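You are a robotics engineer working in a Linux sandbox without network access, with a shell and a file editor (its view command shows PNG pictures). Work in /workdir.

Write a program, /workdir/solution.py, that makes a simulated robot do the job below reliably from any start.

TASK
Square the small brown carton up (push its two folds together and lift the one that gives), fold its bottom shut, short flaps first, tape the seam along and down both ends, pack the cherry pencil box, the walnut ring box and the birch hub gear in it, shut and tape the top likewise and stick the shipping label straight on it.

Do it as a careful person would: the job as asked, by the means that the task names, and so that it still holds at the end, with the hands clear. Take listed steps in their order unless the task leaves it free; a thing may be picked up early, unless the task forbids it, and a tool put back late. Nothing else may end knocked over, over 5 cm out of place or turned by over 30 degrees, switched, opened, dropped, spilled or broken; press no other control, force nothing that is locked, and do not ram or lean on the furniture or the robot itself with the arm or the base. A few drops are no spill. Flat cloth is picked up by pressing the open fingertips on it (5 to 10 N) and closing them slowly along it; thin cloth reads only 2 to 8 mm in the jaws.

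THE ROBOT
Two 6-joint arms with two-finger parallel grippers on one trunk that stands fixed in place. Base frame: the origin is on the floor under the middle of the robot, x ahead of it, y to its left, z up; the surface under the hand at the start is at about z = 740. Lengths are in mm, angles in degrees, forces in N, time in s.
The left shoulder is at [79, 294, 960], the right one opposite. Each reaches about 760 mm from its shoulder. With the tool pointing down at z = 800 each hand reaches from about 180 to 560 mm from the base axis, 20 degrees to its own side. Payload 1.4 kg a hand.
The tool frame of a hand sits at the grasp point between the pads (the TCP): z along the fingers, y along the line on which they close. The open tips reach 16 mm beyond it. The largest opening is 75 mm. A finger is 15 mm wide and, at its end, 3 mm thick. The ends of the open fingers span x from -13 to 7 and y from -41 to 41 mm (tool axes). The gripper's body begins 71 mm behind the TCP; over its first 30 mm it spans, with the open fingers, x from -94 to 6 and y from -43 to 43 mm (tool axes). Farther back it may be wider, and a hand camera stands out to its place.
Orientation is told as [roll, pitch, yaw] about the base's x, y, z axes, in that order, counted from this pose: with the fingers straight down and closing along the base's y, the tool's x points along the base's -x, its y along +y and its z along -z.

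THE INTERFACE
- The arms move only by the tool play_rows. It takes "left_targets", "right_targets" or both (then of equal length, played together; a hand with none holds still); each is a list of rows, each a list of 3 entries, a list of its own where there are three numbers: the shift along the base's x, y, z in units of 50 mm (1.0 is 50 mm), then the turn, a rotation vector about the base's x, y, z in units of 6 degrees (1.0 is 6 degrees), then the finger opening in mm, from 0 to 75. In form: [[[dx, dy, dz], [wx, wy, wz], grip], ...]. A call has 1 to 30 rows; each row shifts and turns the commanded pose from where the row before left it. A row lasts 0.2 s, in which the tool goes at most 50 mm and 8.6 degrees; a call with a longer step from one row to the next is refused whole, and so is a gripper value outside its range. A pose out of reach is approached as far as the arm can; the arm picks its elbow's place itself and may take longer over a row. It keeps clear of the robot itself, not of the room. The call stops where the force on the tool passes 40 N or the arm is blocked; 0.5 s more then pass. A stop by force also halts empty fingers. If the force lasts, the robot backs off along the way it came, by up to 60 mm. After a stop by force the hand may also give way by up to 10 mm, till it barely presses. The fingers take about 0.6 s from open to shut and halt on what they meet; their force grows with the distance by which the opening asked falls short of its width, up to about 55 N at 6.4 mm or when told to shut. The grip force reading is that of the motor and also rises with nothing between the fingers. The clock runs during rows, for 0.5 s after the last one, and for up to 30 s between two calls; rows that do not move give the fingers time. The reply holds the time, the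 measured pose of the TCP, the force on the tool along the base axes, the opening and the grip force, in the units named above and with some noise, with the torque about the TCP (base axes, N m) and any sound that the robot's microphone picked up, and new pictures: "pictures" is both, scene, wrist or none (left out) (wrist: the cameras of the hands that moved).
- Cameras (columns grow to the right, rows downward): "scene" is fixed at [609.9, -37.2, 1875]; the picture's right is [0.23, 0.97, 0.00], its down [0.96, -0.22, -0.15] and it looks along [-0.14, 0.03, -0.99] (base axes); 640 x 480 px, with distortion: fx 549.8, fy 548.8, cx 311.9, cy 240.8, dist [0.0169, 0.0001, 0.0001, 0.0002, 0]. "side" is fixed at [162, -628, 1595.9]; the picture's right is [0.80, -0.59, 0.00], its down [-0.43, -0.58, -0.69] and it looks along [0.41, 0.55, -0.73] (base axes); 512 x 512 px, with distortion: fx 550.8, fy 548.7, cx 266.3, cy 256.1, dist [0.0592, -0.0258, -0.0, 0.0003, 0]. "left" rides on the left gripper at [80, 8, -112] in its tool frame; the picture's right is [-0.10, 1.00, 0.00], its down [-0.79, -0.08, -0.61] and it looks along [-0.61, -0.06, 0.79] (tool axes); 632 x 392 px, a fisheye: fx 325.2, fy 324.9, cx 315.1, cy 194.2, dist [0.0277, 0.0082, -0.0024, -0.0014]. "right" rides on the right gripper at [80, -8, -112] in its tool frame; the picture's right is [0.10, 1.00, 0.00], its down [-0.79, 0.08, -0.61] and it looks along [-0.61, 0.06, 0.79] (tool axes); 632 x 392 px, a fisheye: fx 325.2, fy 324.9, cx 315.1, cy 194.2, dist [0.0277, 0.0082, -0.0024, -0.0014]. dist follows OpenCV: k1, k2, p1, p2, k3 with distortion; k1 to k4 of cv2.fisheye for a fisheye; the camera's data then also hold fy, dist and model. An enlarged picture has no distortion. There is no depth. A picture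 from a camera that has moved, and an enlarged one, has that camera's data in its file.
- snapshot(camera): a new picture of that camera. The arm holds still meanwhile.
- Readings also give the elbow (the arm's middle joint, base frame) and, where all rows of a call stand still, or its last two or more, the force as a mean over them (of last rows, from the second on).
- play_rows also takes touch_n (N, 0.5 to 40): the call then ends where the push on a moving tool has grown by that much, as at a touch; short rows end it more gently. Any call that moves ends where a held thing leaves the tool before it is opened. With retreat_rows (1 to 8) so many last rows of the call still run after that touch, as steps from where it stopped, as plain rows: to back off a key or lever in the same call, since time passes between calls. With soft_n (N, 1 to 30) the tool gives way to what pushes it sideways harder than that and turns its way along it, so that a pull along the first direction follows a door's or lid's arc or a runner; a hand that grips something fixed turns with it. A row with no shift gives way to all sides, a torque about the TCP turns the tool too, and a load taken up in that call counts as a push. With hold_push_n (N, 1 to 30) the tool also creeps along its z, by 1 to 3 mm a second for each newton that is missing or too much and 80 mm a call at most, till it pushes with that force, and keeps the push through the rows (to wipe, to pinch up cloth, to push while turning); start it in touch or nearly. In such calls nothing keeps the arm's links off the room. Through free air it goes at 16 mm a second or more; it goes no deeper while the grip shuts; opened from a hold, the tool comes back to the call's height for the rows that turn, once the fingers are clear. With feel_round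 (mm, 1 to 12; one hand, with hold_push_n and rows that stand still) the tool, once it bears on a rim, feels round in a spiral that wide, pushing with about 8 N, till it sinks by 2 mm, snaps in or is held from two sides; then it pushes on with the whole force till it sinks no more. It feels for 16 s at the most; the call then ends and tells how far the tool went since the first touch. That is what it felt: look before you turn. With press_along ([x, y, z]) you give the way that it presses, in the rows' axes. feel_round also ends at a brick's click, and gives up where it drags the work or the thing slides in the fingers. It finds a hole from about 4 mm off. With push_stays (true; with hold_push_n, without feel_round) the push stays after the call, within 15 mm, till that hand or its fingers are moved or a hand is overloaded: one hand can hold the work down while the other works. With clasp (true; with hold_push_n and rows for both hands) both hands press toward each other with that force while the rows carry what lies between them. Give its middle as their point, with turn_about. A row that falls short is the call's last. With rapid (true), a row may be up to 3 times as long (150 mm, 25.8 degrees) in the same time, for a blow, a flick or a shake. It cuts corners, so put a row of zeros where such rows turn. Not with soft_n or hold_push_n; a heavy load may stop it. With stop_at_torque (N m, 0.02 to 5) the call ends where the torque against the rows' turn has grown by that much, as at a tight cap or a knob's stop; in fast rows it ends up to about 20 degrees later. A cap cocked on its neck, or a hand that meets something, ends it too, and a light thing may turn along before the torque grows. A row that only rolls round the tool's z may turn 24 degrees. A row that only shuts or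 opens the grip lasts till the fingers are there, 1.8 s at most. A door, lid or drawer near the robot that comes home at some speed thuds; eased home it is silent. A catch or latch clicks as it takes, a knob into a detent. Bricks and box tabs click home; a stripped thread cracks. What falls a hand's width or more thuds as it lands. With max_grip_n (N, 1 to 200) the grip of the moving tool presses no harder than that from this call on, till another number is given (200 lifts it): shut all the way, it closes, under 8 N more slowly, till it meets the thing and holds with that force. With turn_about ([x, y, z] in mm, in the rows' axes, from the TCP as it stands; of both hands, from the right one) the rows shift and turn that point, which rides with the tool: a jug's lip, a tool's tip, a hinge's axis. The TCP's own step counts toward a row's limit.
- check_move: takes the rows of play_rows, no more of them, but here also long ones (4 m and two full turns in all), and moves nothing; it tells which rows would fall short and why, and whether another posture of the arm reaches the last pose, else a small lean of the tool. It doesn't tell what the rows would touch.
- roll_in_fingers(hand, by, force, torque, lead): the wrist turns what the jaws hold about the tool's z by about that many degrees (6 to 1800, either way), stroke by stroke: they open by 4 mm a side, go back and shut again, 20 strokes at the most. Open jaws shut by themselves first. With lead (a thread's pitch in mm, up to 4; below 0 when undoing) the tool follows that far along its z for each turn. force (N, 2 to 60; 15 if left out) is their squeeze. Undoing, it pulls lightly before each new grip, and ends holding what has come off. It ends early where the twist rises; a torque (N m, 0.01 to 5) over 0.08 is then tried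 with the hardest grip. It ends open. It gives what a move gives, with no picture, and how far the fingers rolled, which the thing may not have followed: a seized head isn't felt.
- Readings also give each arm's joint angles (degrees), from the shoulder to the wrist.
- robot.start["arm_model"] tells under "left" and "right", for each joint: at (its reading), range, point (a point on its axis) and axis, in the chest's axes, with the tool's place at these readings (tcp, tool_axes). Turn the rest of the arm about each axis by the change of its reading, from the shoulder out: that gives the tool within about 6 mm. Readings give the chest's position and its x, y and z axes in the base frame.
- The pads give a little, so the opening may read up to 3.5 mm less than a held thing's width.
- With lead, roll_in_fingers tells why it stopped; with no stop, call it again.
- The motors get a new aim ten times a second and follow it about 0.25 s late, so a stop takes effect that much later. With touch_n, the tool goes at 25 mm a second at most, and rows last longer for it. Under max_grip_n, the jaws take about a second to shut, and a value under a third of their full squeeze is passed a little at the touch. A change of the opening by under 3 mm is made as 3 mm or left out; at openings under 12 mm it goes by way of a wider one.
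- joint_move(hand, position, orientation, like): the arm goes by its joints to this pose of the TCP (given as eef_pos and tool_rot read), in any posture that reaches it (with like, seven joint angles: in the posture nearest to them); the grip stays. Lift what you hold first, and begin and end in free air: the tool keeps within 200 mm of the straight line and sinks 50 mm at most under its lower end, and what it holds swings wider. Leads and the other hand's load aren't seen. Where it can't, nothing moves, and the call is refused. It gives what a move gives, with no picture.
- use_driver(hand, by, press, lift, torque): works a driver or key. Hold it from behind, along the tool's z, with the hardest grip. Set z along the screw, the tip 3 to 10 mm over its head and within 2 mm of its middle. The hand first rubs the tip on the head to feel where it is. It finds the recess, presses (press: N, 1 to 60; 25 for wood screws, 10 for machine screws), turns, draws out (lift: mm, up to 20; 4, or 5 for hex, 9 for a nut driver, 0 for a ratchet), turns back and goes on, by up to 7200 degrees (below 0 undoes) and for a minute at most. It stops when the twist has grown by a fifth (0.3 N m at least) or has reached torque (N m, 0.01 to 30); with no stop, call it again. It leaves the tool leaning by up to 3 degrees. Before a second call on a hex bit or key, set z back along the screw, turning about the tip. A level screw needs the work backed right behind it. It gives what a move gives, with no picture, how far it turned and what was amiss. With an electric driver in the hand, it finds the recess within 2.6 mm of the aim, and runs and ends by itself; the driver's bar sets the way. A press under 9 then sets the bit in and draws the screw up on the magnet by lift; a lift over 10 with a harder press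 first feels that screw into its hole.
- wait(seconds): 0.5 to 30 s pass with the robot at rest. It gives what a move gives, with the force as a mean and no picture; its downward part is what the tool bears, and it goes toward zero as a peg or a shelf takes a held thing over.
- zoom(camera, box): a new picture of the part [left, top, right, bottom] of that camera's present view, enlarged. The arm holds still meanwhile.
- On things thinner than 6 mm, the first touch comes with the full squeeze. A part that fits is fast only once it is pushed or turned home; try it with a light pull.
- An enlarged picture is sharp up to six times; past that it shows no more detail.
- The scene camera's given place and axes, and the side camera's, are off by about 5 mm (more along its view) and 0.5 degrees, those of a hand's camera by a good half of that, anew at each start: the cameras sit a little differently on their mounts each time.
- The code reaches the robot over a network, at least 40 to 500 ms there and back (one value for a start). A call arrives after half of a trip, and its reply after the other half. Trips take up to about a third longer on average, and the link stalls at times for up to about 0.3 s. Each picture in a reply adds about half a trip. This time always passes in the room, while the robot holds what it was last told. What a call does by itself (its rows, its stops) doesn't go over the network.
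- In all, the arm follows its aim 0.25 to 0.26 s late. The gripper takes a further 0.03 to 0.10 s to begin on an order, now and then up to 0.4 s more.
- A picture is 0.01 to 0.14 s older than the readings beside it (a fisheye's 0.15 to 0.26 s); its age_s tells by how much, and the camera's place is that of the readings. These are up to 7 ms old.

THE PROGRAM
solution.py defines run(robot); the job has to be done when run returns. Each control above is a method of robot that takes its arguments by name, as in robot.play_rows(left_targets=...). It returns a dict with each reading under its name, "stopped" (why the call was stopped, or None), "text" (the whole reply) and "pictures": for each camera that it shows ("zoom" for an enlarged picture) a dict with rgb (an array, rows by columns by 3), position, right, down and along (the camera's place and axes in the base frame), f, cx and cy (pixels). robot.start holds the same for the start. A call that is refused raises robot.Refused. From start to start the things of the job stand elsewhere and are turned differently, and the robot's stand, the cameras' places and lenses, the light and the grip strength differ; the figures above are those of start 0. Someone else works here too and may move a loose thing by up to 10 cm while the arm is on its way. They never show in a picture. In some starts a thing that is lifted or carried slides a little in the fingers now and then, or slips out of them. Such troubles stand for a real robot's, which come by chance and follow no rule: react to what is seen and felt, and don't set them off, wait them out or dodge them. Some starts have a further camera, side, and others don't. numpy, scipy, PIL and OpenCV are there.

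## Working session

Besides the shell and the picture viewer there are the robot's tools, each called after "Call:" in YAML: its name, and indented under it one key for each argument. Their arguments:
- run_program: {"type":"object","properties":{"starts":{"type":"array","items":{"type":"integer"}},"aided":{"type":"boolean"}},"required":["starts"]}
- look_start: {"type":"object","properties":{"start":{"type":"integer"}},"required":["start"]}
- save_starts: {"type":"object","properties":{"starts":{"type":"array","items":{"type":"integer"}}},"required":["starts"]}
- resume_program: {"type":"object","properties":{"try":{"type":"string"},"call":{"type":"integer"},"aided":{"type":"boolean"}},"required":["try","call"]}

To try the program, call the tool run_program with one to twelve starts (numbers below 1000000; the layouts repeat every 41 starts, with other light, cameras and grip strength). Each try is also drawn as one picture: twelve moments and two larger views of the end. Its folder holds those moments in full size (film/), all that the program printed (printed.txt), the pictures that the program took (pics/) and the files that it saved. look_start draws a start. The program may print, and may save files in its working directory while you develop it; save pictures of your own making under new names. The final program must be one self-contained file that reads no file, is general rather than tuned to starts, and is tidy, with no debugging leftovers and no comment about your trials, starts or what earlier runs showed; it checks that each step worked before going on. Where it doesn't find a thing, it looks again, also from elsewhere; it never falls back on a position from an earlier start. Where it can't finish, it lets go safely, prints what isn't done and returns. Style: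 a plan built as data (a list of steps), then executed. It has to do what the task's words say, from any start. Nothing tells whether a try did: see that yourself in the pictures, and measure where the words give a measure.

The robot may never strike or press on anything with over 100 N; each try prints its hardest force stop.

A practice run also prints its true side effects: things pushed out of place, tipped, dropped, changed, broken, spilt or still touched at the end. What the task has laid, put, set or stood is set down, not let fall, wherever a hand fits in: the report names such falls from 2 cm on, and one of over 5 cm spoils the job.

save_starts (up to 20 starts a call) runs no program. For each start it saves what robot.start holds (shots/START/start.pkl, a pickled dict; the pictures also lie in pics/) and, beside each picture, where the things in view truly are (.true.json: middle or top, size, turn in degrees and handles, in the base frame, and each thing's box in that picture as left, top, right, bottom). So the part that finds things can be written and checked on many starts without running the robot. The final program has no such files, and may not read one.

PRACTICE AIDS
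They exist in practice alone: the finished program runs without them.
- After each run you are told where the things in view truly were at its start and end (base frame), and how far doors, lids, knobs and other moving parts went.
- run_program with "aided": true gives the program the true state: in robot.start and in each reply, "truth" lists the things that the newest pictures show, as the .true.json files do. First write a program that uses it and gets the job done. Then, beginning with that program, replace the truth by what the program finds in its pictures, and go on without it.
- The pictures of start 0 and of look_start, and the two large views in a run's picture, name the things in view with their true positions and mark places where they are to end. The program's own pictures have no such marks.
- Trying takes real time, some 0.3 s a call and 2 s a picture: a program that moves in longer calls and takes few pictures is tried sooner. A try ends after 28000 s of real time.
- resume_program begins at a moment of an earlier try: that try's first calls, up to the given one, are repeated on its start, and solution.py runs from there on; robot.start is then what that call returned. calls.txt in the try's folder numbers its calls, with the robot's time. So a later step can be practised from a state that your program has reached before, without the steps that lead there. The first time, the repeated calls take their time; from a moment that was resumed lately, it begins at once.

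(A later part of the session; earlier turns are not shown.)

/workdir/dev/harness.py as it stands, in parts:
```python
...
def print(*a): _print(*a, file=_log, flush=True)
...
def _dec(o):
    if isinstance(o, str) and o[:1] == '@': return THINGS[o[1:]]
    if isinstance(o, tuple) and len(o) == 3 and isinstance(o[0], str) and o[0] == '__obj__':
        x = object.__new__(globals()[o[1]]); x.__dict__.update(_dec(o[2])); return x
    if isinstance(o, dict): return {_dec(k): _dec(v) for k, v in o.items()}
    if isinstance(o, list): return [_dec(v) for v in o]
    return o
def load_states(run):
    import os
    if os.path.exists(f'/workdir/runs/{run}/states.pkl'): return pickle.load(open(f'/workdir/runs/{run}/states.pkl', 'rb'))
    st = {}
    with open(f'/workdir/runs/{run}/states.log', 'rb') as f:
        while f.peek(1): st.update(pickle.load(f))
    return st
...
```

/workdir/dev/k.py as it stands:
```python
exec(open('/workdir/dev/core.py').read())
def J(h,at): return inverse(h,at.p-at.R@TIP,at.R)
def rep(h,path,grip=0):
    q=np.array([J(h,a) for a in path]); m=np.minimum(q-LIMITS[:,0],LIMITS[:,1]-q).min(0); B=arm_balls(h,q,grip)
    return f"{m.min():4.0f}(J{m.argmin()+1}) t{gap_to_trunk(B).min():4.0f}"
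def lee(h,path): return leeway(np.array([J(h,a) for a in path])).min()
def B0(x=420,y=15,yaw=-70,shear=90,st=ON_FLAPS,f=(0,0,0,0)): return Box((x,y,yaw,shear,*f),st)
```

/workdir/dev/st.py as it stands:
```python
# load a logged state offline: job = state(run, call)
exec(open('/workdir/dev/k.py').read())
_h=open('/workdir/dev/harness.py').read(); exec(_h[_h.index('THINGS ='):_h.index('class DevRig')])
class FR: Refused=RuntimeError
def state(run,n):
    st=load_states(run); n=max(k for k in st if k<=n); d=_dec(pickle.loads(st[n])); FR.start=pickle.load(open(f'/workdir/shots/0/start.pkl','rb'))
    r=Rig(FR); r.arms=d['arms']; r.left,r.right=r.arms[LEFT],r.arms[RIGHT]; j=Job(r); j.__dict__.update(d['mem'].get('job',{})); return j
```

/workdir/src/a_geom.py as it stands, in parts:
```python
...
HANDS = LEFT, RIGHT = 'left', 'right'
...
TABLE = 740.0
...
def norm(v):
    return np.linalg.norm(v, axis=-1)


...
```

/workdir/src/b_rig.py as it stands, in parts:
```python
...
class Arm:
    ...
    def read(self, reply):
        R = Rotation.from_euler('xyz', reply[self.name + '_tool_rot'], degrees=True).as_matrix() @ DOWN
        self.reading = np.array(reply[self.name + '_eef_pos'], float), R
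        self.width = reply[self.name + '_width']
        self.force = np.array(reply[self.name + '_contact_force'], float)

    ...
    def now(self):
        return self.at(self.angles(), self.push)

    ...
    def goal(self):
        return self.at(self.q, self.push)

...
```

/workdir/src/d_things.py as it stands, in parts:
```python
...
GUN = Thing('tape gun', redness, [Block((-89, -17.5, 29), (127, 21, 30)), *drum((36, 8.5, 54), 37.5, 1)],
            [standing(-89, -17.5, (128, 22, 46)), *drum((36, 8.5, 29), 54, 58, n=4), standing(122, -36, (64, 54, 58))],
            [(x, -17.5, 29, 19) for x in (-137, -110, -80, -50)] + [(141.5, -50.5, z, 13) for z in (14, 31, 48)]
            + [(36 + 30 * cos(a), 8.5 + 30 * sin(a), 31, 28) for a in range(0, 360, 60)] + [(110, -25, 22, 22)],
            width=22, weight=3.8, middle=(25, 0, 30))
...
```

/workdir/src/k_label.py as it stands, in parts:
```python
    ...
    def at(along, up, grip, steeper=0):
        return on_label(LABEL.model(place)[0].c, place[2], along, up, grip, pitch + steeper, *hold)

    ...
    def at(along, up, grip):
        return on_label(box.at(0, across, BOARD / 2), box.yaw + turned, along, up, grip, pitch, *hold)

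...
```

View /workdir/runs/111_start109/film.png

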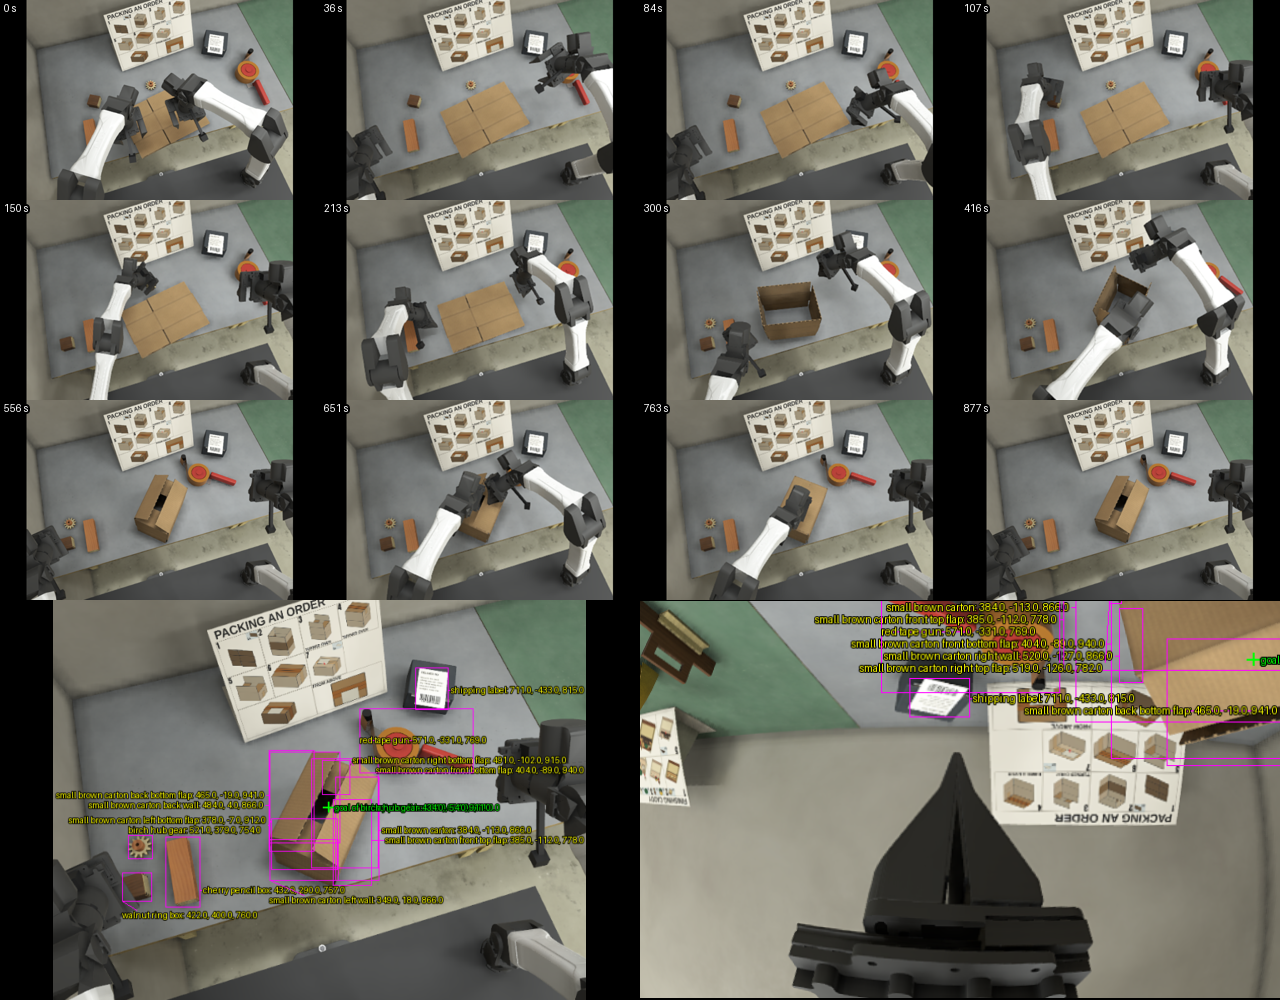

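```bash
cd /workdir && grep -vE "head pan|heard: rip|^ *$" runs/111_start95/log.txt | sed -n '/put the tape gun back/,$p' | head -40 | cut -c1-260; echo ------; grep -vE "head pan|^ *$" runs/111_start105/log.txt | sed -n '/fold the bottom shut/,/turn the carton over/p' | cut -c1-230 | head -80
```

```text
== [862] 22 put the tape gun back t=None
[866] tape gun True [-74.2 -665.3 -15.2] d=[4.9 -11.8 3.1] cnt=[[27, 10], [86, 86]] |s|=0.4
[870] tape gun True [-70.3 -664.8 -14.8] d=[3.9 0.5 0.5] cnt=[[26, 8], [71, 70]] |s|=0.6
   [878] >> ['stopped in row 2 (right hand): the force on the tool passed its limit at 40 N (the readings are from after the stop); the commanded pose is now the measured one']
Could not put the tape gun back: the move was cut short: stopped in row 2 (right hand): the force on the tool passed its limit at 40 N (the readings are from after the stop); the commanded pose is now the measured one.
[895] fit True [427.5 -55.4 -42 91.5 89.5 84.8 87.4 91.7] d=[-0 0.1 -0.2 0.2] cnt=[[201, 185], [165, 146], [190, 171]] |s|=1.4 
[899] tape gun True [-59.5 -669.9 -16.9] d=[10.9 -5.1 -2.1] cnt=[[31, 9], [85, 85]] |s|=0.6
[903] tape gun True [-56.9 -670.4 -16.8] d=[2.6 -0.5 0.1] cnt=[[29, 8], [70, 70]] |s|=0.5
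[921] tape gun True [-110.1 -625 -29.5] d=[8.8 -6.9 -0.6] cnt=[[64, 49]] |s|=0.1
== [921] 23 turn the carton for the label t=None
[922] fit True [427.5 -55.5 -41.8 91.4 89.5 84.7 87.3 91.5] d=[0 -0.1 0.2 -0.2] cnt=[[202, 185]] |s|=0.2 
[928] fit True [427.5 -55.7 -41.7 91.3 89.5 85.3 87.7 90.5] d=[-0 -0.1 0.1 -0.1] cnt=[[202, 185], [135, 105], [114, 109]] |s|=2.3 
== [943] 24 take the label off the feeder t=1527.2
[945] fit True [383.3 -46 -87.5 91.4 89.4 85.3 87.7 90.3] d=[4.3 -1 -2.5 0] cnt=[[214, 191]] |s|=0.2 
[949] label True [47.8 -570.3 -20] d=[-1.3 -5 0.4] cnt=[[65, 60], [68, 59]] |s|=1.5
[955] label True [47.9 -570.4 -19.9] d=[0.1 -0.1 0.1] cnt=[[61, 60], [75, 28]] |s|=1.0
[965] label False [47.9 -570.4 -19.9] d=[0 0 0] cnt=[[13, 6]] |s|=0.0
== [965] 25 lay the label on the carton t=None
[969] fit True [383.3 -46 -87.5 91.4 89.4 85.2 86.9 90.2] d=[-0 -0 0 0] cnt=[[160, 138], [87, 74]] |s|=1.1 
== [985] 26 press the label down t=None
[1006] fit True [383.3 -46.2 -87.5 91.4 89.3 85.1 86.9 90.1] d=[-0.1 -0.2 0 -0] cnt=[[215, 192]] |s|=0.2 
The label is 0.4 degrees off straight.
== [1006] 27 draw the hands clear t=None
== [1006] END t=None
------
== [260] 10 fold the bottom shut, short flaps first, and start the tape t=489.3
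[266] fit True [398.8 -56.7 -40.4 84 22.4 22.7 -0.9 -8.3] d=[-3.2 3.3 -1.4 0.7] cnt=[[316, 287], [124, 110], [116, 107]] |s|=3.2 
[276] fit True [399.1 -55 -40.8 86.9 87.9 90 -0.8 -10.5] d=[0.3 1.7 -0.4 2.9] cnt=[[251, 218], [144, 134]] |s|=2.0 
[289] fit True [402.3 -56.2 -40.5 87.7 87.8 87.9 -0.1 63.7] d=[3.2 -1.1 0.3 0.8] cnt=[[258, 223], [97, 70]] |s|=1.9 
[295] fit True [401.2 -57.3 -40.6 87.3 87.7 87.8 25.4 63.3] d=[-1.2 -1.1 -0.1 -0.4] cnt=[[245, 220], [62, 59]] |s|=1.4 
[309] fit True [399.6 -59.8 -40.2 87.3 89.9 89.9 90 30.1] d=[-1.5 -2.5 0.4 0] cnt=[[172, 136], [81, 74]] |s|=1.1 
[320] fit True [396.9 -64.7 -42 88.5 89.9 89.9 90.1 91.2] d=[-2.7 -5 -1.8 1.1] cnt=[[169, 133], [137, 105]] |s|=1.5 
[325] tape gun True [425 -461.9 33.4] d=[1.2 -0.6 -0.3] cnt=[[46, 43], [88, 88]] |s|=1.6
[329] tape gun True [425.3 -461.1 33.6] d=[0.3 0.8 0.2] cnt=[[41, 35], [94, 87]] |s|=0.3
[334] gun in hand [2.1 -0.8 0.6 0] [[57 41]] []
[338] gun in hand [1.6 -0.7 0.6 3.4] [[56 51]] []
   [348] >> ['heard: rip']
   [350] >> ['heard: rip']
== [351] 11 tape the bottom's seam along and down both ends t=658.4
   [355] >> ['heard: rip']
   [357] >> ['heard: rip, rip']
   [364] >> ['heard: rip, rip, rip']
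Could not tape the bottom's seam along and down both ends: the roller does not bear on the carton.
[404] fit True [399.5 -60.2 -41.1 87.6 84.6 87.1 82.5 86.8] d=[2.6 4.5 0.9 -0.8] cnt=[[262, 226], [148, 122], [155, 117]] |s|=1.6 
[408] fit True [399.1 -60.5 -40.4 87.4 84.7 86.7 83.8 86.6] d=[-0.4 -0.2 0.6 -0.3] cnt=[[200, 176], [105, 93]] |s|=1.6 
[414] tape gun True [432.8 -457.4 33.2] d=[7.5 3.7 -0.4] cnt=[[48, 46], [82, 79]] |s|=1.5
[418] tape gun True [432.8 -456.2 33.3] d=[0 1.2 0.1] cnt=[[41, 35], [94, 88]] |s|=0.6
[423] gun in hand [1.5 -0.3 1.2 0] [[57 41]] []
   [424] >> ['stopped in row 7 (right hand): the held thing left the tool; the commanded pose is now the measured one']
Could not tape the bottom's seam along and down both ends: the move was cut short: stopped in row 7 (right hand): the held thing left the tool; the commanded pose is now the measured one.
[450] tape gun True [440.1 -478.6 38.9] d=[-5.1 1.8 2.8] cnt=[[52, 51], [64, 56]] |s|=0.5
[459] fit True [397.4 -69.1 -39.3 87.5 85.1 83.6 82 86.4] d=[-1.6 -8.6 1.1 0.2] cnt=[[263, 226], [156, 128], [156, 121]] |s|=1.6 
[463] fit True [397.2 -69.2 -39.1 87.6 85.2 83.9 82.4 86.7] d=[-0.2 -0.1 0.2 0.1] cnt=[[202, 177], [102, 77]] |s|=1.2 
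[469] tape gun True [439.5 -478.8 38.1] d=[-0.6 -0.2 -0.7] cnt=[[46, 43], [86, 86]] |s|=1.2
[473] tape gun True [439.6 -478 38.1] d=[0.1 0.8 -0] cnt=[[41, 36], [92, 80]] |s|=0.4
[478] gun in hand [1.4 -0.1 1 0] [[57 41]] []
[482] gun in hand [1.4 0.2 1 0.6] [[57 39]] []
   [491] >> ['heard: rip']
   [493] >> ['heard: rip']
   [496] >> ['heard: rip']
   [500] >> ['heard: rip']
   [507] >> ['heard: rip, rip, rip']
   [512] >> ['heard: rip']
   [514] >> ['heard: rip']
   [516] >> ['heard: snap']
== [521] 12 lay the tape gun down t=993.2
== [532] 13 see that the bottom stays shut t=1022.3
[534] fit True [398.6 -69.7 -39.2 87.2 89.9 89.9 89.9 90] d=[1.4 -0.5 -0.1 -0.4] cnt=[[260, 222]] |s|=0.3 
== [535] 14 turn the carton over t=None
```

```bash
cd /workdir && cat src/b_rig.py
```

```text
# ----------------------------------------------------------------------------- motion

STICTION = vec(0.33, 0.4, 0.15, 1.05, 1.0, 0.78)    # degrees by which an unloaded joint trails its command
DRAG = vec(0.1, 0.13, 0.18, 0.35, 0.2, 0.2)         # and so many more for each N m on it
SAG = vec(0, 0, -0.27, 0, 0, 0)
STIFFNESS = vec(80, 80, 80, 10, 10, 10)             # N m per radian
FLEX = vec(0.1, 0.03, 0.06, 0.35, 0.2, 0.2)         # degrees per N m that the motors do not read
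LEAD, WIND = 64, 31.5                               # a command more mm ahead of a free hand, or degrees of any, counts as blocked
RATES = vec(1.6, 1.3, 1.0, 0.9, 0.9, 0.6)           # how much of the tool's speed each joint takes up


class Fault(Exception):
    """A step did not work out."""


class At:
    """A waypoint: the arm's working point at p, tool axes R, the opening, and the force and moment to exert."""

    def __init__(self, p=None, R=None, grip=None, push=None, twist=(0, 0, 0)):
        self.p, self.R, self.grip = p, R, grip
        self.push = push if push is None or len(push) == 6 else np.r_[push, twist]

    def after(self, last):
        return At(*(old if new is None else new for new, old in
                    zip((self.p, self.R, self.grip, self.push), (last.p, last.R, last.grip, last.push))))

    def gentler(self, most):
        return At(self.p, self.R, self.grip, self.push * min(1, most / (norm(self.push[:3]) + 1e-6)))

    def toward(self, end, t):
        return At(self.p + t * (end.p - self.p), turn(t * turn_of(end.R @ self.R.T)) @ self.R,
                  end.grip, self.push + t * (end.push - self.push))


class Arm:
    """One arm: what it reads, where it truly is, and the command that gets its soft joints to a waypoint.

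    Its error holds joint offsets, passing joint offsets, a shift of its foot, a shift of its hand
    and a turn of its camera; the pictures tell what they are."""

    DOUBT = np.r_[0.6, 0.7, 0.7, 2.8, 1.8, 1.8, [0.12] * 3, [0.25] * 3, [3] * 6, [0.25] * 3]

    def __init__(self, name, reply):
        self.name, self.point, self.load, self.cargo = name, TIP, None, None
        self.error = np.zeros(21)
        self.read(reply)
        self.grip = min(75.0, self.width)
        self.resync()

    def doubt(self):
        """The error's covariance before any picture: joint offsets hardly show at a hand that points down."""
        tcp, _, origins, axes = forward(self.name, inverse(self.name, vec(400, 280 * SIDE[self.name], 800), DOWN))
        root = np.diag(self.DOUBT)
        root[12:15, :6] = -0.85 * np.radians(np.cross(axes, tcp - origins)).T * self.DOUBT[:6]
        return root @ root.T

    def read(self, reply):
        R = Rotation.from_euler('xyz', reply[self.name + '_tool_rot'], degrees=True).as_matrix() @ DOWN
        self.reading = np.array(reply[self.name + '_eef_pos'], float), R
        self.width = reply[self.name + '_width']
        self.force = np.array(reply[self.name + '_contact_force'], float)

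    def resync(self):
        """After a stop the command is where the arm stopped; since then it has sagged under its load."""
        q = inverse(self.name, *self.reading)
        own, exerted = self.torques(q, np.zeros(6))
        sag, friction = np.degrees(exerted / STIFFNESS), STICTION + DRAG * np.abs(own - exerted)
        self.lag, self.trim, self.give = np.clip(-sag, -friction, friction), np.zeros(6), FLEX * (own - exerted)
        self.sent = forward(self.name, q + sag + self.lag)[:2] if self.load else self.reading
        self.q, self.push = self.angles(), np.zeros(6)

    def angles(self, error=None):
        error = self.error if error is None else error
        return inverse(self.name, *self.reading) + error[:6] + error[6:12] + self.give

    def pose(self, q=None, error=None):
        """The true TCP and tool axes, as the arm stands or at other joint angles."""
        error = self.error if error is None else error
        tcp, R = forward(self.name, self.angles(error) if q is None else q)[:2]
        return tcp + error[12:15] + R @ error[15:18], R

    def at(self, q, push=(0, 0, 0)):
        tcp, R = self.pose(q)
        return At(tcp + R @ self.point, R, self.grip, push)

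    @property
    def now(self):
        return self.at(self.angles(), self.push)

    @property
    def goal(self):
        return self.at(self.q, self.push)

    def joints(self, at):
        return inverse(self.name, at.p - at.R @ (self.point + self.error[15:18]) - self.error[12:15], at.R)

    def leeway(self, at):
        return leeway(self.joints(at) - self.error[:6])

    def balls(self):
        balls = arm_balls(self.name, self.q, self.grip)
        return balls if self.cargo is None else np.vstack([balls, placed(self.cargo, *self.pose(self.q))])

    def torques(self, q, push):
        """What the arm's own weight puts on each joint, and what each exerts for the load and the push."""
        tcp, R, origins, axes = forward(self.name, q)

        def moment(force, p):
            return np.cross(axes, p - origins) @ force / 1000

        own = moment(-8 * Z, tcp + R @ vec(-35, 0, -105))
        own += sum(moment(-weight * Z, origins[k]) * (np.arange(6) < k) for k, weight in ((2, 12), (3, 7), (4, 4)))
        exerted = moment(push[:3], tcp + R @ self.point) + axes @ push[3:]
        if self.load:
            exerted += moment(self.load[0] * Z, tcp + R @ self.load[1])
        return own, exerted

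    def command(self, at):
        """The pose to command so that the arm arrives at this waypoint and exerts its push."""
        q = self.joints(at)
        own, exerted = self.torques(q, at.push)
        exerted /= max(1, norm(np.degrees(exerted / STIFFNESS) @ forward(self.name, q)[3]) / (WIND - 2))
        friction = STICTION + DRAG * np.abs(own - exerted)
        self.lag, self.give = np.clip(self.lag + 8 * (q - self.q), -friction, friction), FLEX * (own - exerted)
        self.q, self.grip, self.push = q, at.grip, at.push
        q = q - self.error[:6] - self.error[6:12] - self.give
        leads = SAG + np.degrees(exerted / STIFFNESS) + np.linspace(1, 0, 6)[:, None] * (self.lag + self.trim)
        tcp, R = forward(self.name, np.clip(q + leads, LIMITS[:, 0], LIMITS[:, 1]))[:2]
        k = np.argmin(np.maximum(norm(tcp - forward(self.name, q)[0]), LEAD)) if norm(at.push[:3]) < 11 else 0
        return tcp[k], R[k]

    def believe(self, error):
        self.q = self.q + (error - self.error)[:12].reshape(2, 6).sum(0)
        self.error = error


class Rig:
    """Both arms and the cameras."""

    def __init__(self, robot):
        self.robot, self.reply, self.rested, self.heard = robot, robot.start, True, set()
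        self.arms = {hand: Arm(hand, robot.start) for hand in HANDS}
        self.left, self.right = self.arms[LEFT], self.arms[RIGHT]

    def call(self, control, **arguments):
        try:
            self.reply = getattr(self.robot, control)(**arguments)
        except self.robot.Refused as refusal:
            raise Fault(f'{control} was refused: {refusal}')
        for arm in self.arms.values():
            if arm.name + '_eef_pos' in self.reply:
                arm.read(self.reply)
        self.heard.update(re.findall(r'\w+', ' '.join(re.findall('heard:(.*)', self.reply['text']))))
        return self.reply

    def rest(self):
        """Lets the arms creep to a stop."""
        if not self.rested:
            self.call('wait', seconds=0.7)
        self.rested = True

    def resync(self):
        """A stop leaves both commands only roughly known, so each arm is given its own outright."""
        for arm in self.arms.values():
            arm.resync()
        for hand, arm in self.arms.items():
            with contextlib.suppress(Fault):
                self.call('joint_move', hand=hand, position=arm.sent[0].tolist(), like=self.reply[hand + '_joint angles'],
                          orientation=Rotation.from_matrix(arm.sent[1] @ DOWN).as_euler('xyz', degrees=True).tolist())
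                arm.q = arm.angles()

    def move(self, speed=30, spin=6, rows=1, **legs):
        """Straight moves through waypoints, given by hand name; two hands keep step leg by leg."""
        legs = {hand: leg if isinstance(leg, list) else [leg] for hand, leg in legs.items()}
        last = {hand: self.arms[hand].goal for hand in legs}
        paths = {hand: [] for hand in legs}
        for k in range(max(map(len, legs.values()))):
            ends = {hand: (leg[k] if k < len(leg) else At()).after(last[hand]) for hand, leg in legs.items()}
            n = int(np.ceil(max(max(rows, norm(ends[hand].p - last[hand].p) / speed,
                                    norm(turn_of(ends[hand].R @ last[hand].R.T)) / spin) for hand in legs)))
            for hand in legs:
                paths[hand] += [last[hand].toward(ends[hand], (i + 1) / n) for i in range(n)]
            last = ends
        self.play(paths)

    def commands(self, paths):
        """The poses to command, row by row, beginning with the present ones."""
        poses = {hand: [self.arms[hand].sent] for hand in paths}
        for hand in paths:
            self.arms[hand].q = self.arms[hand].angles()
        for points in zip(*paths.values()):
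            steps = {hand: (poses[hand][-1], self.arms[hand].command(at)) for hand, at in zip(paths, points)}
            n = int(max(max(norm(b[0] - a[0]) / 49, norm(turn_of(b[1] @ a[1].T)) / 8.5) for a, b in steps.values())) + 1
            for hand, (a, b) in steps.items():
                poses[hand] += [(*between(a, b, (k + 1) / n), float(self.arms[hand].grip)) for k in range(n)]
        return poses

    def play(self, paths, retry=True):
        """Plays one waypoint a row. A move that is cut short is a fault, unless it was merely blocked at its very end."""
        for hand, path in paths.items():
            arm = self.arms[hand]
            if min(map(arm.leeway, path)) < min(-3, arm.leeway(arm.now) - 2):
                raise Fault(f'the {hand} arm cannot reach there')
        poses, self.rested = self.commands(paths), False
        goals = {hand: arm.goal for hand, arm in self.arms.items()}
        for k in range(0, len(next(iter(poses.values()))) - 1, 30):
            part = {hand: rows[k:k + 31] for hand, rows in poses.items()}
            reply = self.call('play_rows', pictures='none', **{
                hand + '_targets': [[((b[0] - a[0]) / 50).tolist(), (turn_of(b[1] @ a[1].T) / 6).tolist(), b[2]]
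                                    for a, b in zip(rows, rows[1:])] for hand, rows in part.items()})
            if reply['stopped']:
                self.resync()
                nearly_there = all(norm(self.arms[hand].now.p - goals[hand].p) < 35 for hand in paths)
                if retry and nearly_there and 'blocked' in reply['stopped']:
                    return self.play({hand: [self.arms[hand].goal.toward(at.gentler(14), t) for t in (0.5, 1, 1)]
                                      for hand, at in goals.items()}, False)
                raise Fault(f"the move was cut short: {reply['stopped']}")
            short = re.search(r'(left|right) hand out of reach.*?row (\d+).*?short by ([\d.]+) mm and ([\d.]+)', reply['text'])
            for hand, rows in part.items():
                a, b = rows[int(short[2]) - 1:][:2] if short else rows[-2:]
                missing = max(float(short[3]) / (norm(b[0] - a[0]) + 1), float(short[4]) / 9) if short and short[1] == hand else 0
                self.arms[hand].sent = between(a, b, max(1 - missing, 0))
            if short:
                for hand in paths:
                    self.arms[hand].q = self.arms[hand].angles()
                raise Fault(f'the {short[1]} arm cannot reach there')

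    def settle(self, *hands, within=2.0):
        """Works off what friction and sag have left of the last move, for hands that touch nothing."""
        for _ in range(3):
            self.rest()
            off = [self.arms[hand] for hand in hands if norm(self.arms[hand].now.p - self.arms[hand].goal.p) > within]
            for arm in off:
                short = arm.q - arm.angles()
                arm.trim = np.clip(arm.trim + np.where(short * arm.lag > 0, short, 0), -3, 3)
            if off:
                self.move(**{arm.name: At() for arm in off})

    def glide(self, spin=8, **corners):
        """Moves by the joints, through the given joint angles."""
        paths = {}
        for hand, (qs, grip) in corners.items():
            arm = self.arms[hand]
            paths[hand] = [At(grip=grip).after(arm.at(q)) for q in joint_path([arm.q, *qs], spin)]
        n = max(map(len, paths.values()))
        self.play({hand: path + path[-1:] * (n - len(path)) for hand, path in paths.items()})

    def gap(self, hand, q, opening, blocks):
        """How far the arm, and what it carries, is from everything else at these joint angles."""
        arm = self.arms[hand]
        balls = arm_balls(hand, q, opening)
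        if arm.cargo is not None:
            balls = np.concatenate([balls, placed(arm.cargo, *forward(hand, q)[:2])], -2)
        joints = forward(hand, q)[2]
        ahead = ((joints[..., 4, :] - joints[..., 0, :]) * unit(joints[..., 1, :] - joints[..., 0, :])).sum(-1)
        gaps = [(balls[..., 2] - balls[..., 3]).min(-1) - TABLE, gap_to_trunk(balls), ahead - 60,
                gap_between(balls, self.arms[OTHER[hand]].balls())] + [block.gap(balls) for block in blocks]
        return np.min(gaps, 0)

    def route(self, hand, end, opening, blocks, margin=30):
        """Joint angles to pass through, so as to reach the end with room to spare."""
        start = self.arms[hand].q
        ends = self.gap(hand, np.array([start, end]), opening, blocks)
        random = np.random.default_rng(0)
        routes = [[start, end]]
        for wide in np.linspace(0.15, 1, 400):
            hub = (start + end) / 2 + wide * (random.normal(size=6) * (25, 20, 25, 30, 25, 30) + (-10, -25, -20, 15, 0, 0))
            a, b = random.uniform(0.4, 1, 2)
            vias = [q + t * (hub - (start + end) / 2) + t * random.uniform() * ((start + end) / 2 - q)
                    for q, t in ((start, a), (end, b))]
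            routes.append([start, *np.clip(vias, LIMITS[:, 0] + 8, LIMITS[:, 1] - 8), end])
        best, spare = None, -np.inf
        for route in sorted(routes, key=lambda r: np.abs(np.diff(r, axis=0) * RATES).max(1).sum()):
            q = joint_path(route, 5)
            need = np.minimum(margin, np.minimum(ends[0] + 0.5 * np.abs((q - start) * RATES).max(1),
                                                 ends[1] + 0.5 * np.abs((q - end) * RATES).max(1)) - 3)
            left = (self.gap(hand, q, opening, blocks) - need).min()
            if left > spare:
                best, spare = route[1:], left
            if left >= 0:
                break
        if spare < -margin / 2:
            raise Fault(f'the {hand} arm finds no free way')
        return best

    def travel(self, hand, to, blocks=(), spin=8):
        """Through free air to a waypoint, or to joint angles."""
        arm = self.arms[hand]
        end, grip = (arm.joints(to), arm.grip if to.grip is None else to.grip) if isinstance(to, At) else (to, arm.grip)
        self.eyes.forget(hand)
        arm.trim = np.zeros(6)
        self.glide(spin, **{hand: (self.route(hand, end, max(grip, arm.grip), blocks), grip)})


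def between(a, b, t):
    return a[0] + t * (b[0] - a[0]), turn(t * turn_of(b[1] @ a[1].T)) @ a[1]


def joint_path(corners, step):
    return np.vstack([np.linspace(a, b, int(np.abs((b - a) * RATES).max() / step) + 2)[1:]
                      for a, b in zip(corners, corners[1:])])
```

```bash
cd /workdir && sed -n 862,882p runs/111_start95/calls.txt; sed -n 355,372p runs/111_start105/calls.txt; ls runs/111_start95/film runs/111_start105/film; cat > /tmp/q.py <<'E'
exec(open('/workdir/dev/st.py').read())
for n in range(872,882):
    j=state('111_start95',n)
    a=j.right
    print(n, a.now.p.round(0), a.goal.p.round(0), a.q.round(0), a.force, a.width, j.held is not None)
j=state('111_start95',870)
print(j.taken[GUN], j.places, j.table)
print()
for n in range(358,372):
    j=state('111_start105',n)
    a=j.right; b=j.box
    rel=lambda p:( (p-b.at())@np.array([b.u,b.w,Z]).T).round(1)
    print(n, rel(a.now.p), rel(a.goal.p), a.q.round(0), a.force, a.width, j.held is not None)
E
python3 /tmp/q.py
```

```text
862 1391.2 s zoom
863 1396.6 s play_rows
864 1397.8 s wait
865 1397.8 s zoom
866 1397.9 s snapshot
867 1403.2 s play_rows
868 1404.4 s wait
869 1404.4 s zoom
870 1404.5 s snapshot
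871 1410.0 s play_rows
872 1411.3 s wait
873 1412.1 s play_rows
874 1413.3 s wait
875 1414.0 s play_rows
876 1415.3 s wait
877 1416.0 s play_rows
878 1416.9 s play_rows
879 1417.7 s joint_move
880 1418.4 s joint_move
881 1419.6 s play_rows
882 1420.7 s play_rows
355 665.9 s play_rows
356 667.4 s wait
357 669.9 s play_rows
358 671.4 s wait
359 673.0 s play_rows
360 675.8 s play_rows
361 677.7 s play_rows
362 679.3 s play_rows
363 680.8 s wait
364 684.9 s play_rows
365 686.4 s wait
366 687.6 s play_rows
367 690.6 s play_rows
368 692.2 s wait
369 693.8 s play_rows
370 695.3 s wait
371 696.9 s play_rows
372 698.4 s wait
runs/111_start105/film:
00_0s.png
01_58s.png
02_112s.png
03_183s.png
04_274s.png
05_434s.png
06_600s.png
07_790s.png
08_969s.png
09_1197s.png
10_1479s.png
11_1777s.png

runs/111_start95/film:
00_0s.png
01_47s.png
02_102s.png
03_162s.png
04_269s.png
05_414s.png
06_570s.png
07_744s.png
08_918s.png
09_1130s.png
10_1397s.png
11_1633s.png
872 [-134. -667.  767.] [-132. -667.  753.] [-113.   43.   96.   41.   90.  -99.] [-1.4  2.7  8.5] 51.9 False
873 [-137. -666.  764.] [-132. -667.  753.] [-113.   43.   96.   41.   90.  -99.] [-2.3  1.9 14.3] 51.9 False
874 [-137. -666.  763.] [-132. -667.  753.] [-113.   43.   96.   41.   90.  -99.] [-2.6  2.  14.1] 51.9 False
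875 [-137. -665.  762.] [-132. -667.  753.] [-113.   43.   96.   41.   90.  -99.] [-4.1  3.  17.2] 51.9 False
876 [-138. -665.  762.] [-132. -667.  753.] [-113.   43.   96.   41.   90.  -99.] [-3.9  2.5 17. ] 51.9 False
877 [-137. -665.  761.] [-132. -667.  753.] [-113.   43.   96.   41.   90.  -99.] [-5.8  1.4 20.7] 51.9 False
878 [-134. -667.  755.] [-132. -667.  753.] [-113.   43.   96.   41.   90.  -99.] [-0.4 -1.8  0.2] 33.3 False
879 [-134. -667.  755.] [-134. -666.  755.] [-114.   43.   96.   41.   90.  -98.] [ 0.3 -1.6 -0.1] 33.3 False
880 [-134. -667.  755.] [-134. -666.  755.] [-114.   43.   96.   41.   90.  -98.] [ 1.4 -0.2 -0.2] 33.3 False
881 [-134. -668.  755.] [-134. -667.  755.] [-113.   43.   96.   41.   90.  -98.] [1.3 1.8 0.7] 22.0 False
[array([-118.8, -618.1,  -28.9]), array([ -94. , -649.2,  -18.1]), array([ -79.2, -653.5,  -18.3])] {<__main__.Thing object at 0x7f8d63f2d9d0>: array([ 552.8, -439.1,  -41.3]), <__main__.Thing object at 0x7f8d63f5ce90>: array([  49.1, -565.3,  -20.3]), <__main__.Thing object at 0x7f8d63ab0050>: array([ -70.3, -664.8,  -14.8])} [ 311.6 -385.2  -45.3]

358 [51.7 -8.3 14.9] [45.  -0.  13.5] [ 16.  -7. 106.  14.  60. -12.] [ 4.  -0.7  4.7] 21.8 True
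359 [51.7 -8.3 15. ] [45.  -0.  13.5] [ 16.  -7. 106.  14.  60. -12.] [ 3.3 -1.3  5.1] 21.8 True
360 [51.2 -8.4 15.2] [45.  -0.  13.5] [ 16.  -7. 106.  14.  60. -12.] [ 3.6 -1.   4.6] 21.8 True
361 [51.2 -8.1 15.1] [45.  -0.  13.5] [ 16.  -7. 106.  14.  60. -12.] [ 4.7 -1.6  4.5] 21.8 True
362 [50.9 -8.1 15. ] [45.  -0.  13.5] [ 16.  -7. 106.  14.  60. -12.] [ 4.4 -0.8  4.7] 21.8 True
363 [50.8 -8.1 15. ] [45.  -0.  13.5] [ 16.  -7. 106.  14.  60. -12.] [4.3 0.1 3.4] 21.8 True
364 [-108.3    0.2   15.9] [-103.     0.    13.5] [ 87.   1. 117.  -7. 143. -35.] [-0.5 -2.7 -1.3] 21.8 True
365 [-108.9    1.2   16. ] [-103.     0.    13.5] [ 87.   1. 117.  -7. 143. -35.] [-0.8 -4.  -2.2] 21.8 True
366 [-106.     3.2   20.8] [-103.     0.    13.5] [ 87.   1. 117.  -7. 143. -35.] [-0.4 -0.7 -2.6] 21.8 True
367 [-130.2    4.    -0.3] [-127.    0.  -10.] [ 92.  11. 115. -13. 150. -37.] [ 0.   0.  -1.1] 21.8 True
368 [-130.6    4.4   -0.5] [-127.    0.  -10.] [ 92.  11. 115. -13. 150. -37.] [-0.7 -0.3 -1.5] 21.8 True
369 [-117.2   -1.2   10.6] [-125.   -0.  -10.] [ 92.  11. 116. -14. 150. -37.] [-4.8  5.9 -0.5] 21.8 True
370 [-86.4 -17.   18.6] [-125.   -0.  -10.] [ 92.  11. 116. -14. 150. -37.] [-0.1  1.6 -4.3] 21.8 True
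371 [-71.  -33.7  24.6] [-125.    0.  -11.] [ 91.  13. 112. -11. 152. -35.] [ 0.9 -5.2 -5.3] 21.8 True
```

View /workdir/runs/111_start95/film.png

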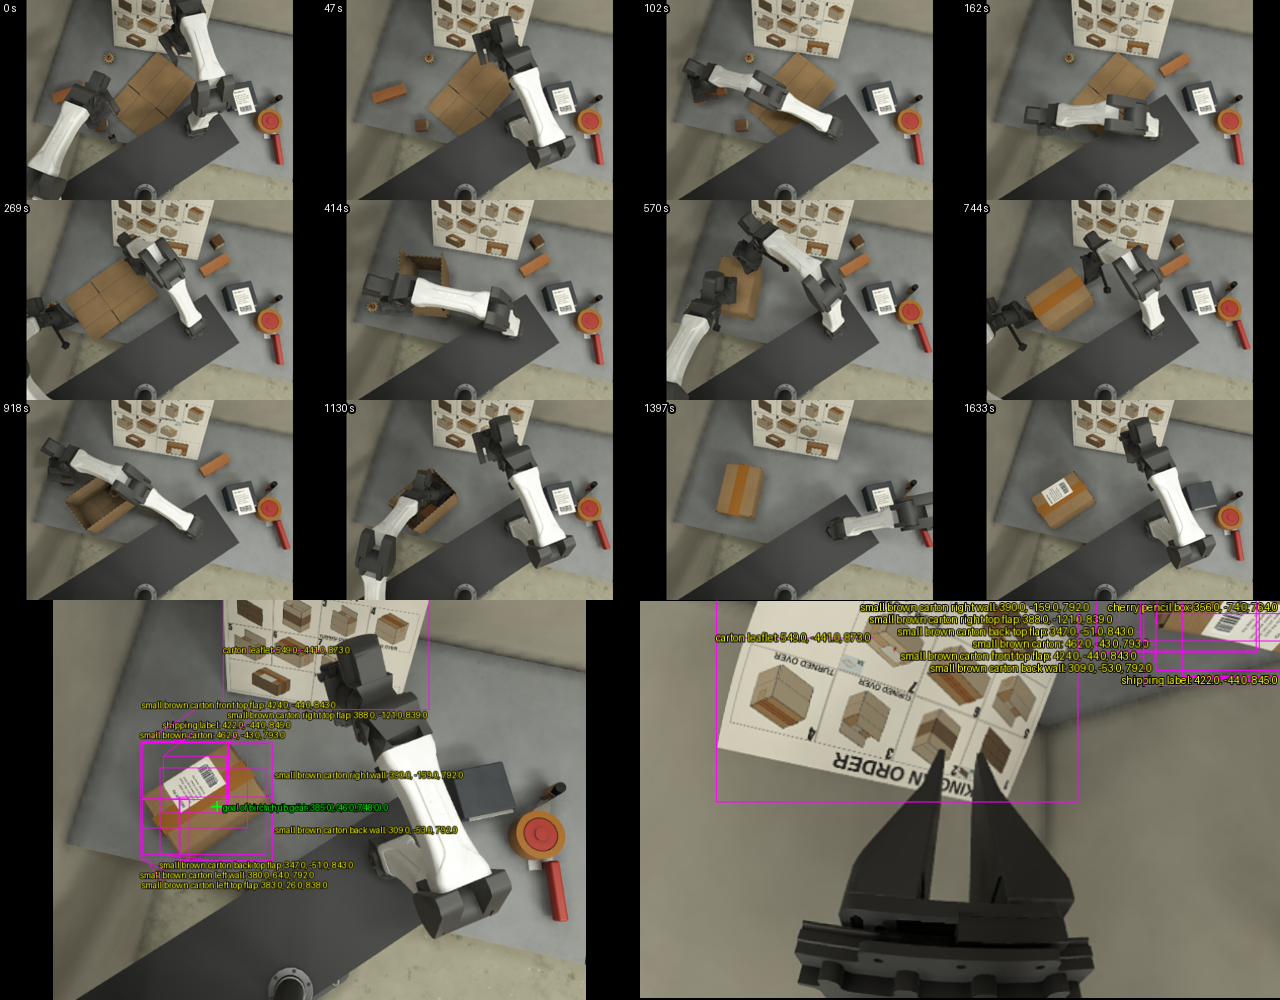

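View /workdir/runs/111_start105/film.png

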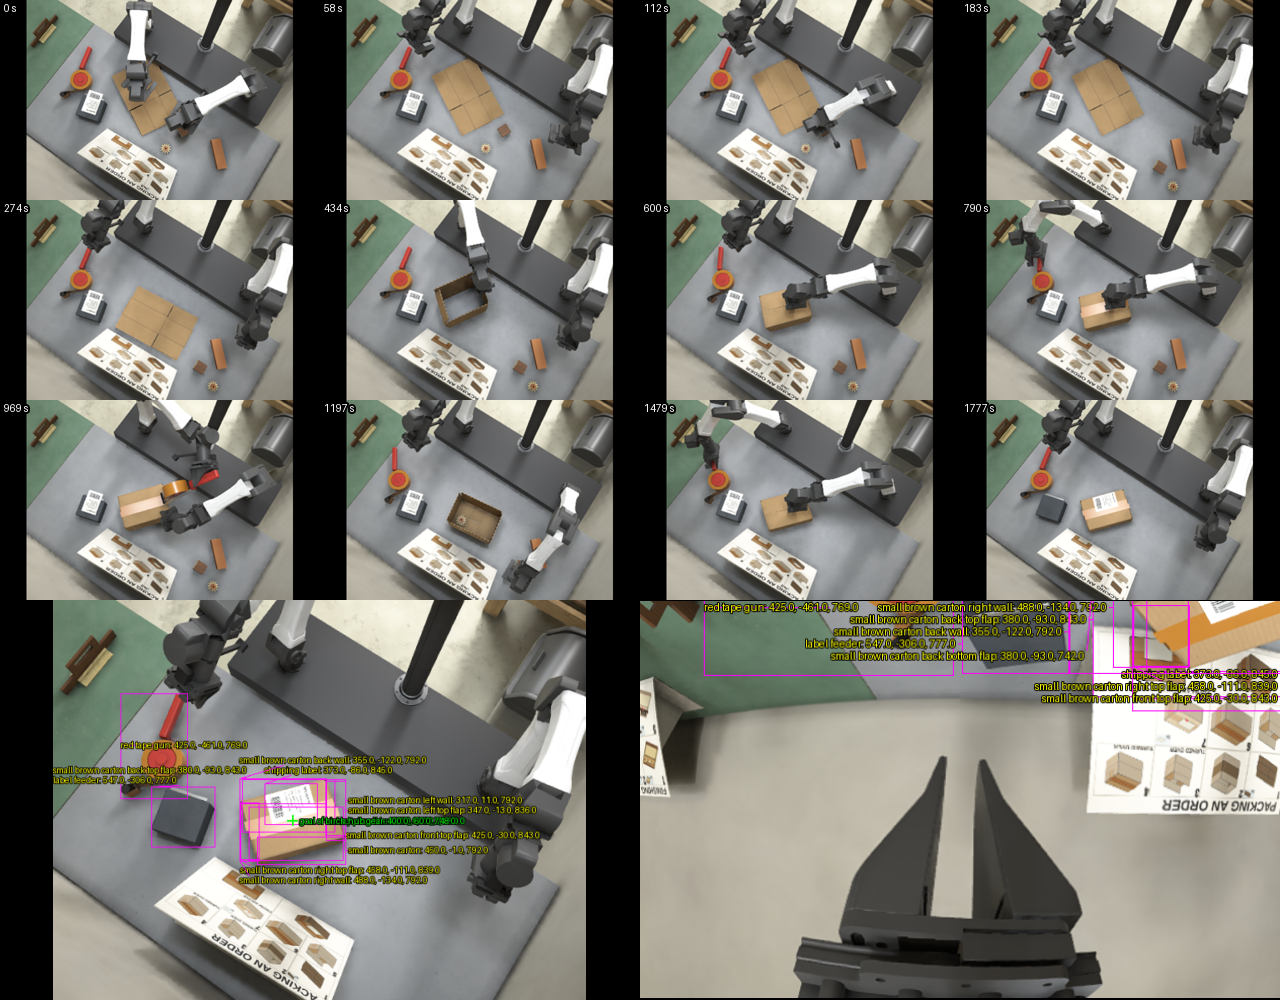

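```bash
cd /workdir && cat > /tmp/q.py <<'E'
exec(open('/workdir/dev/st.py').read())
import glob,os
for d in sorted(glob.glob('runs/1[01]*_start*/states.log'))[-60:]:
    run=d.split('/')[1]
    if not run.startswith('111'): continue
    st=load_states(run)
    prev=None; out=[]; g=[]
    ks=sorted(st)
    D={}
    for n in ks:
        try: D[n]=_dec(pickle.loads(st[n]))
        except Exception as e: pass
    for n in ks:
        if n not in D: continue
        dd=D[n]; a=dd['arms'][RIGHT]; jb=dd['mem'].get('job',{}); b=jb.get('box'); h=jb.get('held')
        if b is not None and h is not None and h.thing.name=='tape gun':
            rel=lambda p:( (p-b.at())@np.array([b.u,b.w,Z]).T)
            gp=rel(a.goal.p)
            if abs(gp[0]+127)<0.6 and abs(gp[2]+10)<0.6 and n+2 in D and n-1 in D:
                a0=D[n-1]['arms'][RIGHT]
                if norm(a0.goal.p-a.goal.p)<0.1:
                    a2=D[n+2]['arms'][RIGHT]
                    out.append(f"{n}: {rel(a.now.p).round(0)} -> {rel(a2.now.p).round(0)}")
        for hand in HANDS:
            a=dd['arms'][hand]
            if n-1 in D and a.grip==0 and D[n-1]['arms'][hand].grip>30 and a.goal.p[2]<TABLE+45:
                a0=D[n-1]['arms'][hand]
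                g.append(f"{(a0.now.p-a0.goal.p)[2]:.1f}")
    print(run,out); print('    grasp residual', ' '.join(g))
E
python3 /tmp/q.py
```

```text
111_start104 ['315: [-133.    5.   -6.] -> [-123.    1.   -7.]', '609: [-131.    2.  -11.] -> [-124.   -1.  -11.]']
    grasp residual 0.3 -0.3 -0.7 2.2 0.1 -1.3 -0.4 -0.7
111_start105 ['368: [-131.    4.   -0.] -> [-86. -17.  19.]', '511: [-130.    3.  -11.] -> [-121.   -4.  -11.]', '819: [-129.    2.  -10.] -> [-125.    1.  -10.]']
    grasp residual -1.9 -1.2 0.9 1.3 0.4 -0.8 -0.1 -1.5 0.3 -0.4 -0.7
111_start106 ['313: [-127.   -1.  -13.] -> [-125.   -1.  -12.]', '644: [-127.    3.   -7.] -> [-126.    3.   -7.]']
    grasp residual 0.7 0.3 -0.7 0.9 1.4 1.1 0.3
111_start107 ['306: [-129.    3.  -11.] -> [-125.    2.   -8.]', '612: [-127.    0.  -15.] -> [-126.    0.  -13.]']
    grasp residual -0.6 1.8 -0.3 -0.4 -0.1 -0.8 -2.2 0.7
111_start108 ['368: [-129.   -0.   -9.] -> [-123.   -3.   -5.]', '735: [-132.    1.   -9.] -> [-124.   -1.   -6.]']
    grasp residual -0.1 -1.0 -1.0 -0.9 -1.4 -0.3 -1.5 -0.1 -0.8 1.0
111_start109 []
    grasp residual -0.6 -0.7 0.3 -1.3
111_start110 ['366: [-132.    0.   -6.] -> [-125.    2.   -2.]', '681: [-129.    1.   -7.] -> [-127.    1.   -8.]']
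    grasp residual 0.3 -0.8 -0.8 -0.9 0.8 0.1 -1.3 -1.6 -0.8 -1.2
111_start54 ['392: [-133.    2.   -6.] -> [-126.   -0.   -4.]', '806: [-128.    2.   -9.] -> [-127.    1.  -10.]']
    grasp residual -1.2 -1.1 2.1 2.9 0.5 1.4 -0.0 -0.4 1.8 2.1 0.8 1.0 4.6
111_start93 ['354: [-126.   -0.   -5.] -> [-124.    0.   -3.]', '666: [-126.   -1.   -9.] -> [-125.   -1.   -8.]']
    grasp residual 0.2 -0.9 1.4 1.1 1.0 -0.8 0.2 -1.2
111_start95 ['404: [-127.   -0.   -8.] -> [-124.   -2.   -8.]', '838: [-127.    0.  -11.] -> [-126.    0.  -10.]']
    grasp residual 0.7 -0.9 2.0 7.3 2.3 0.2 -1.1 -3.5 -1.6 0.5 -1.9 -0.7 2.3 8.4 6.8
```

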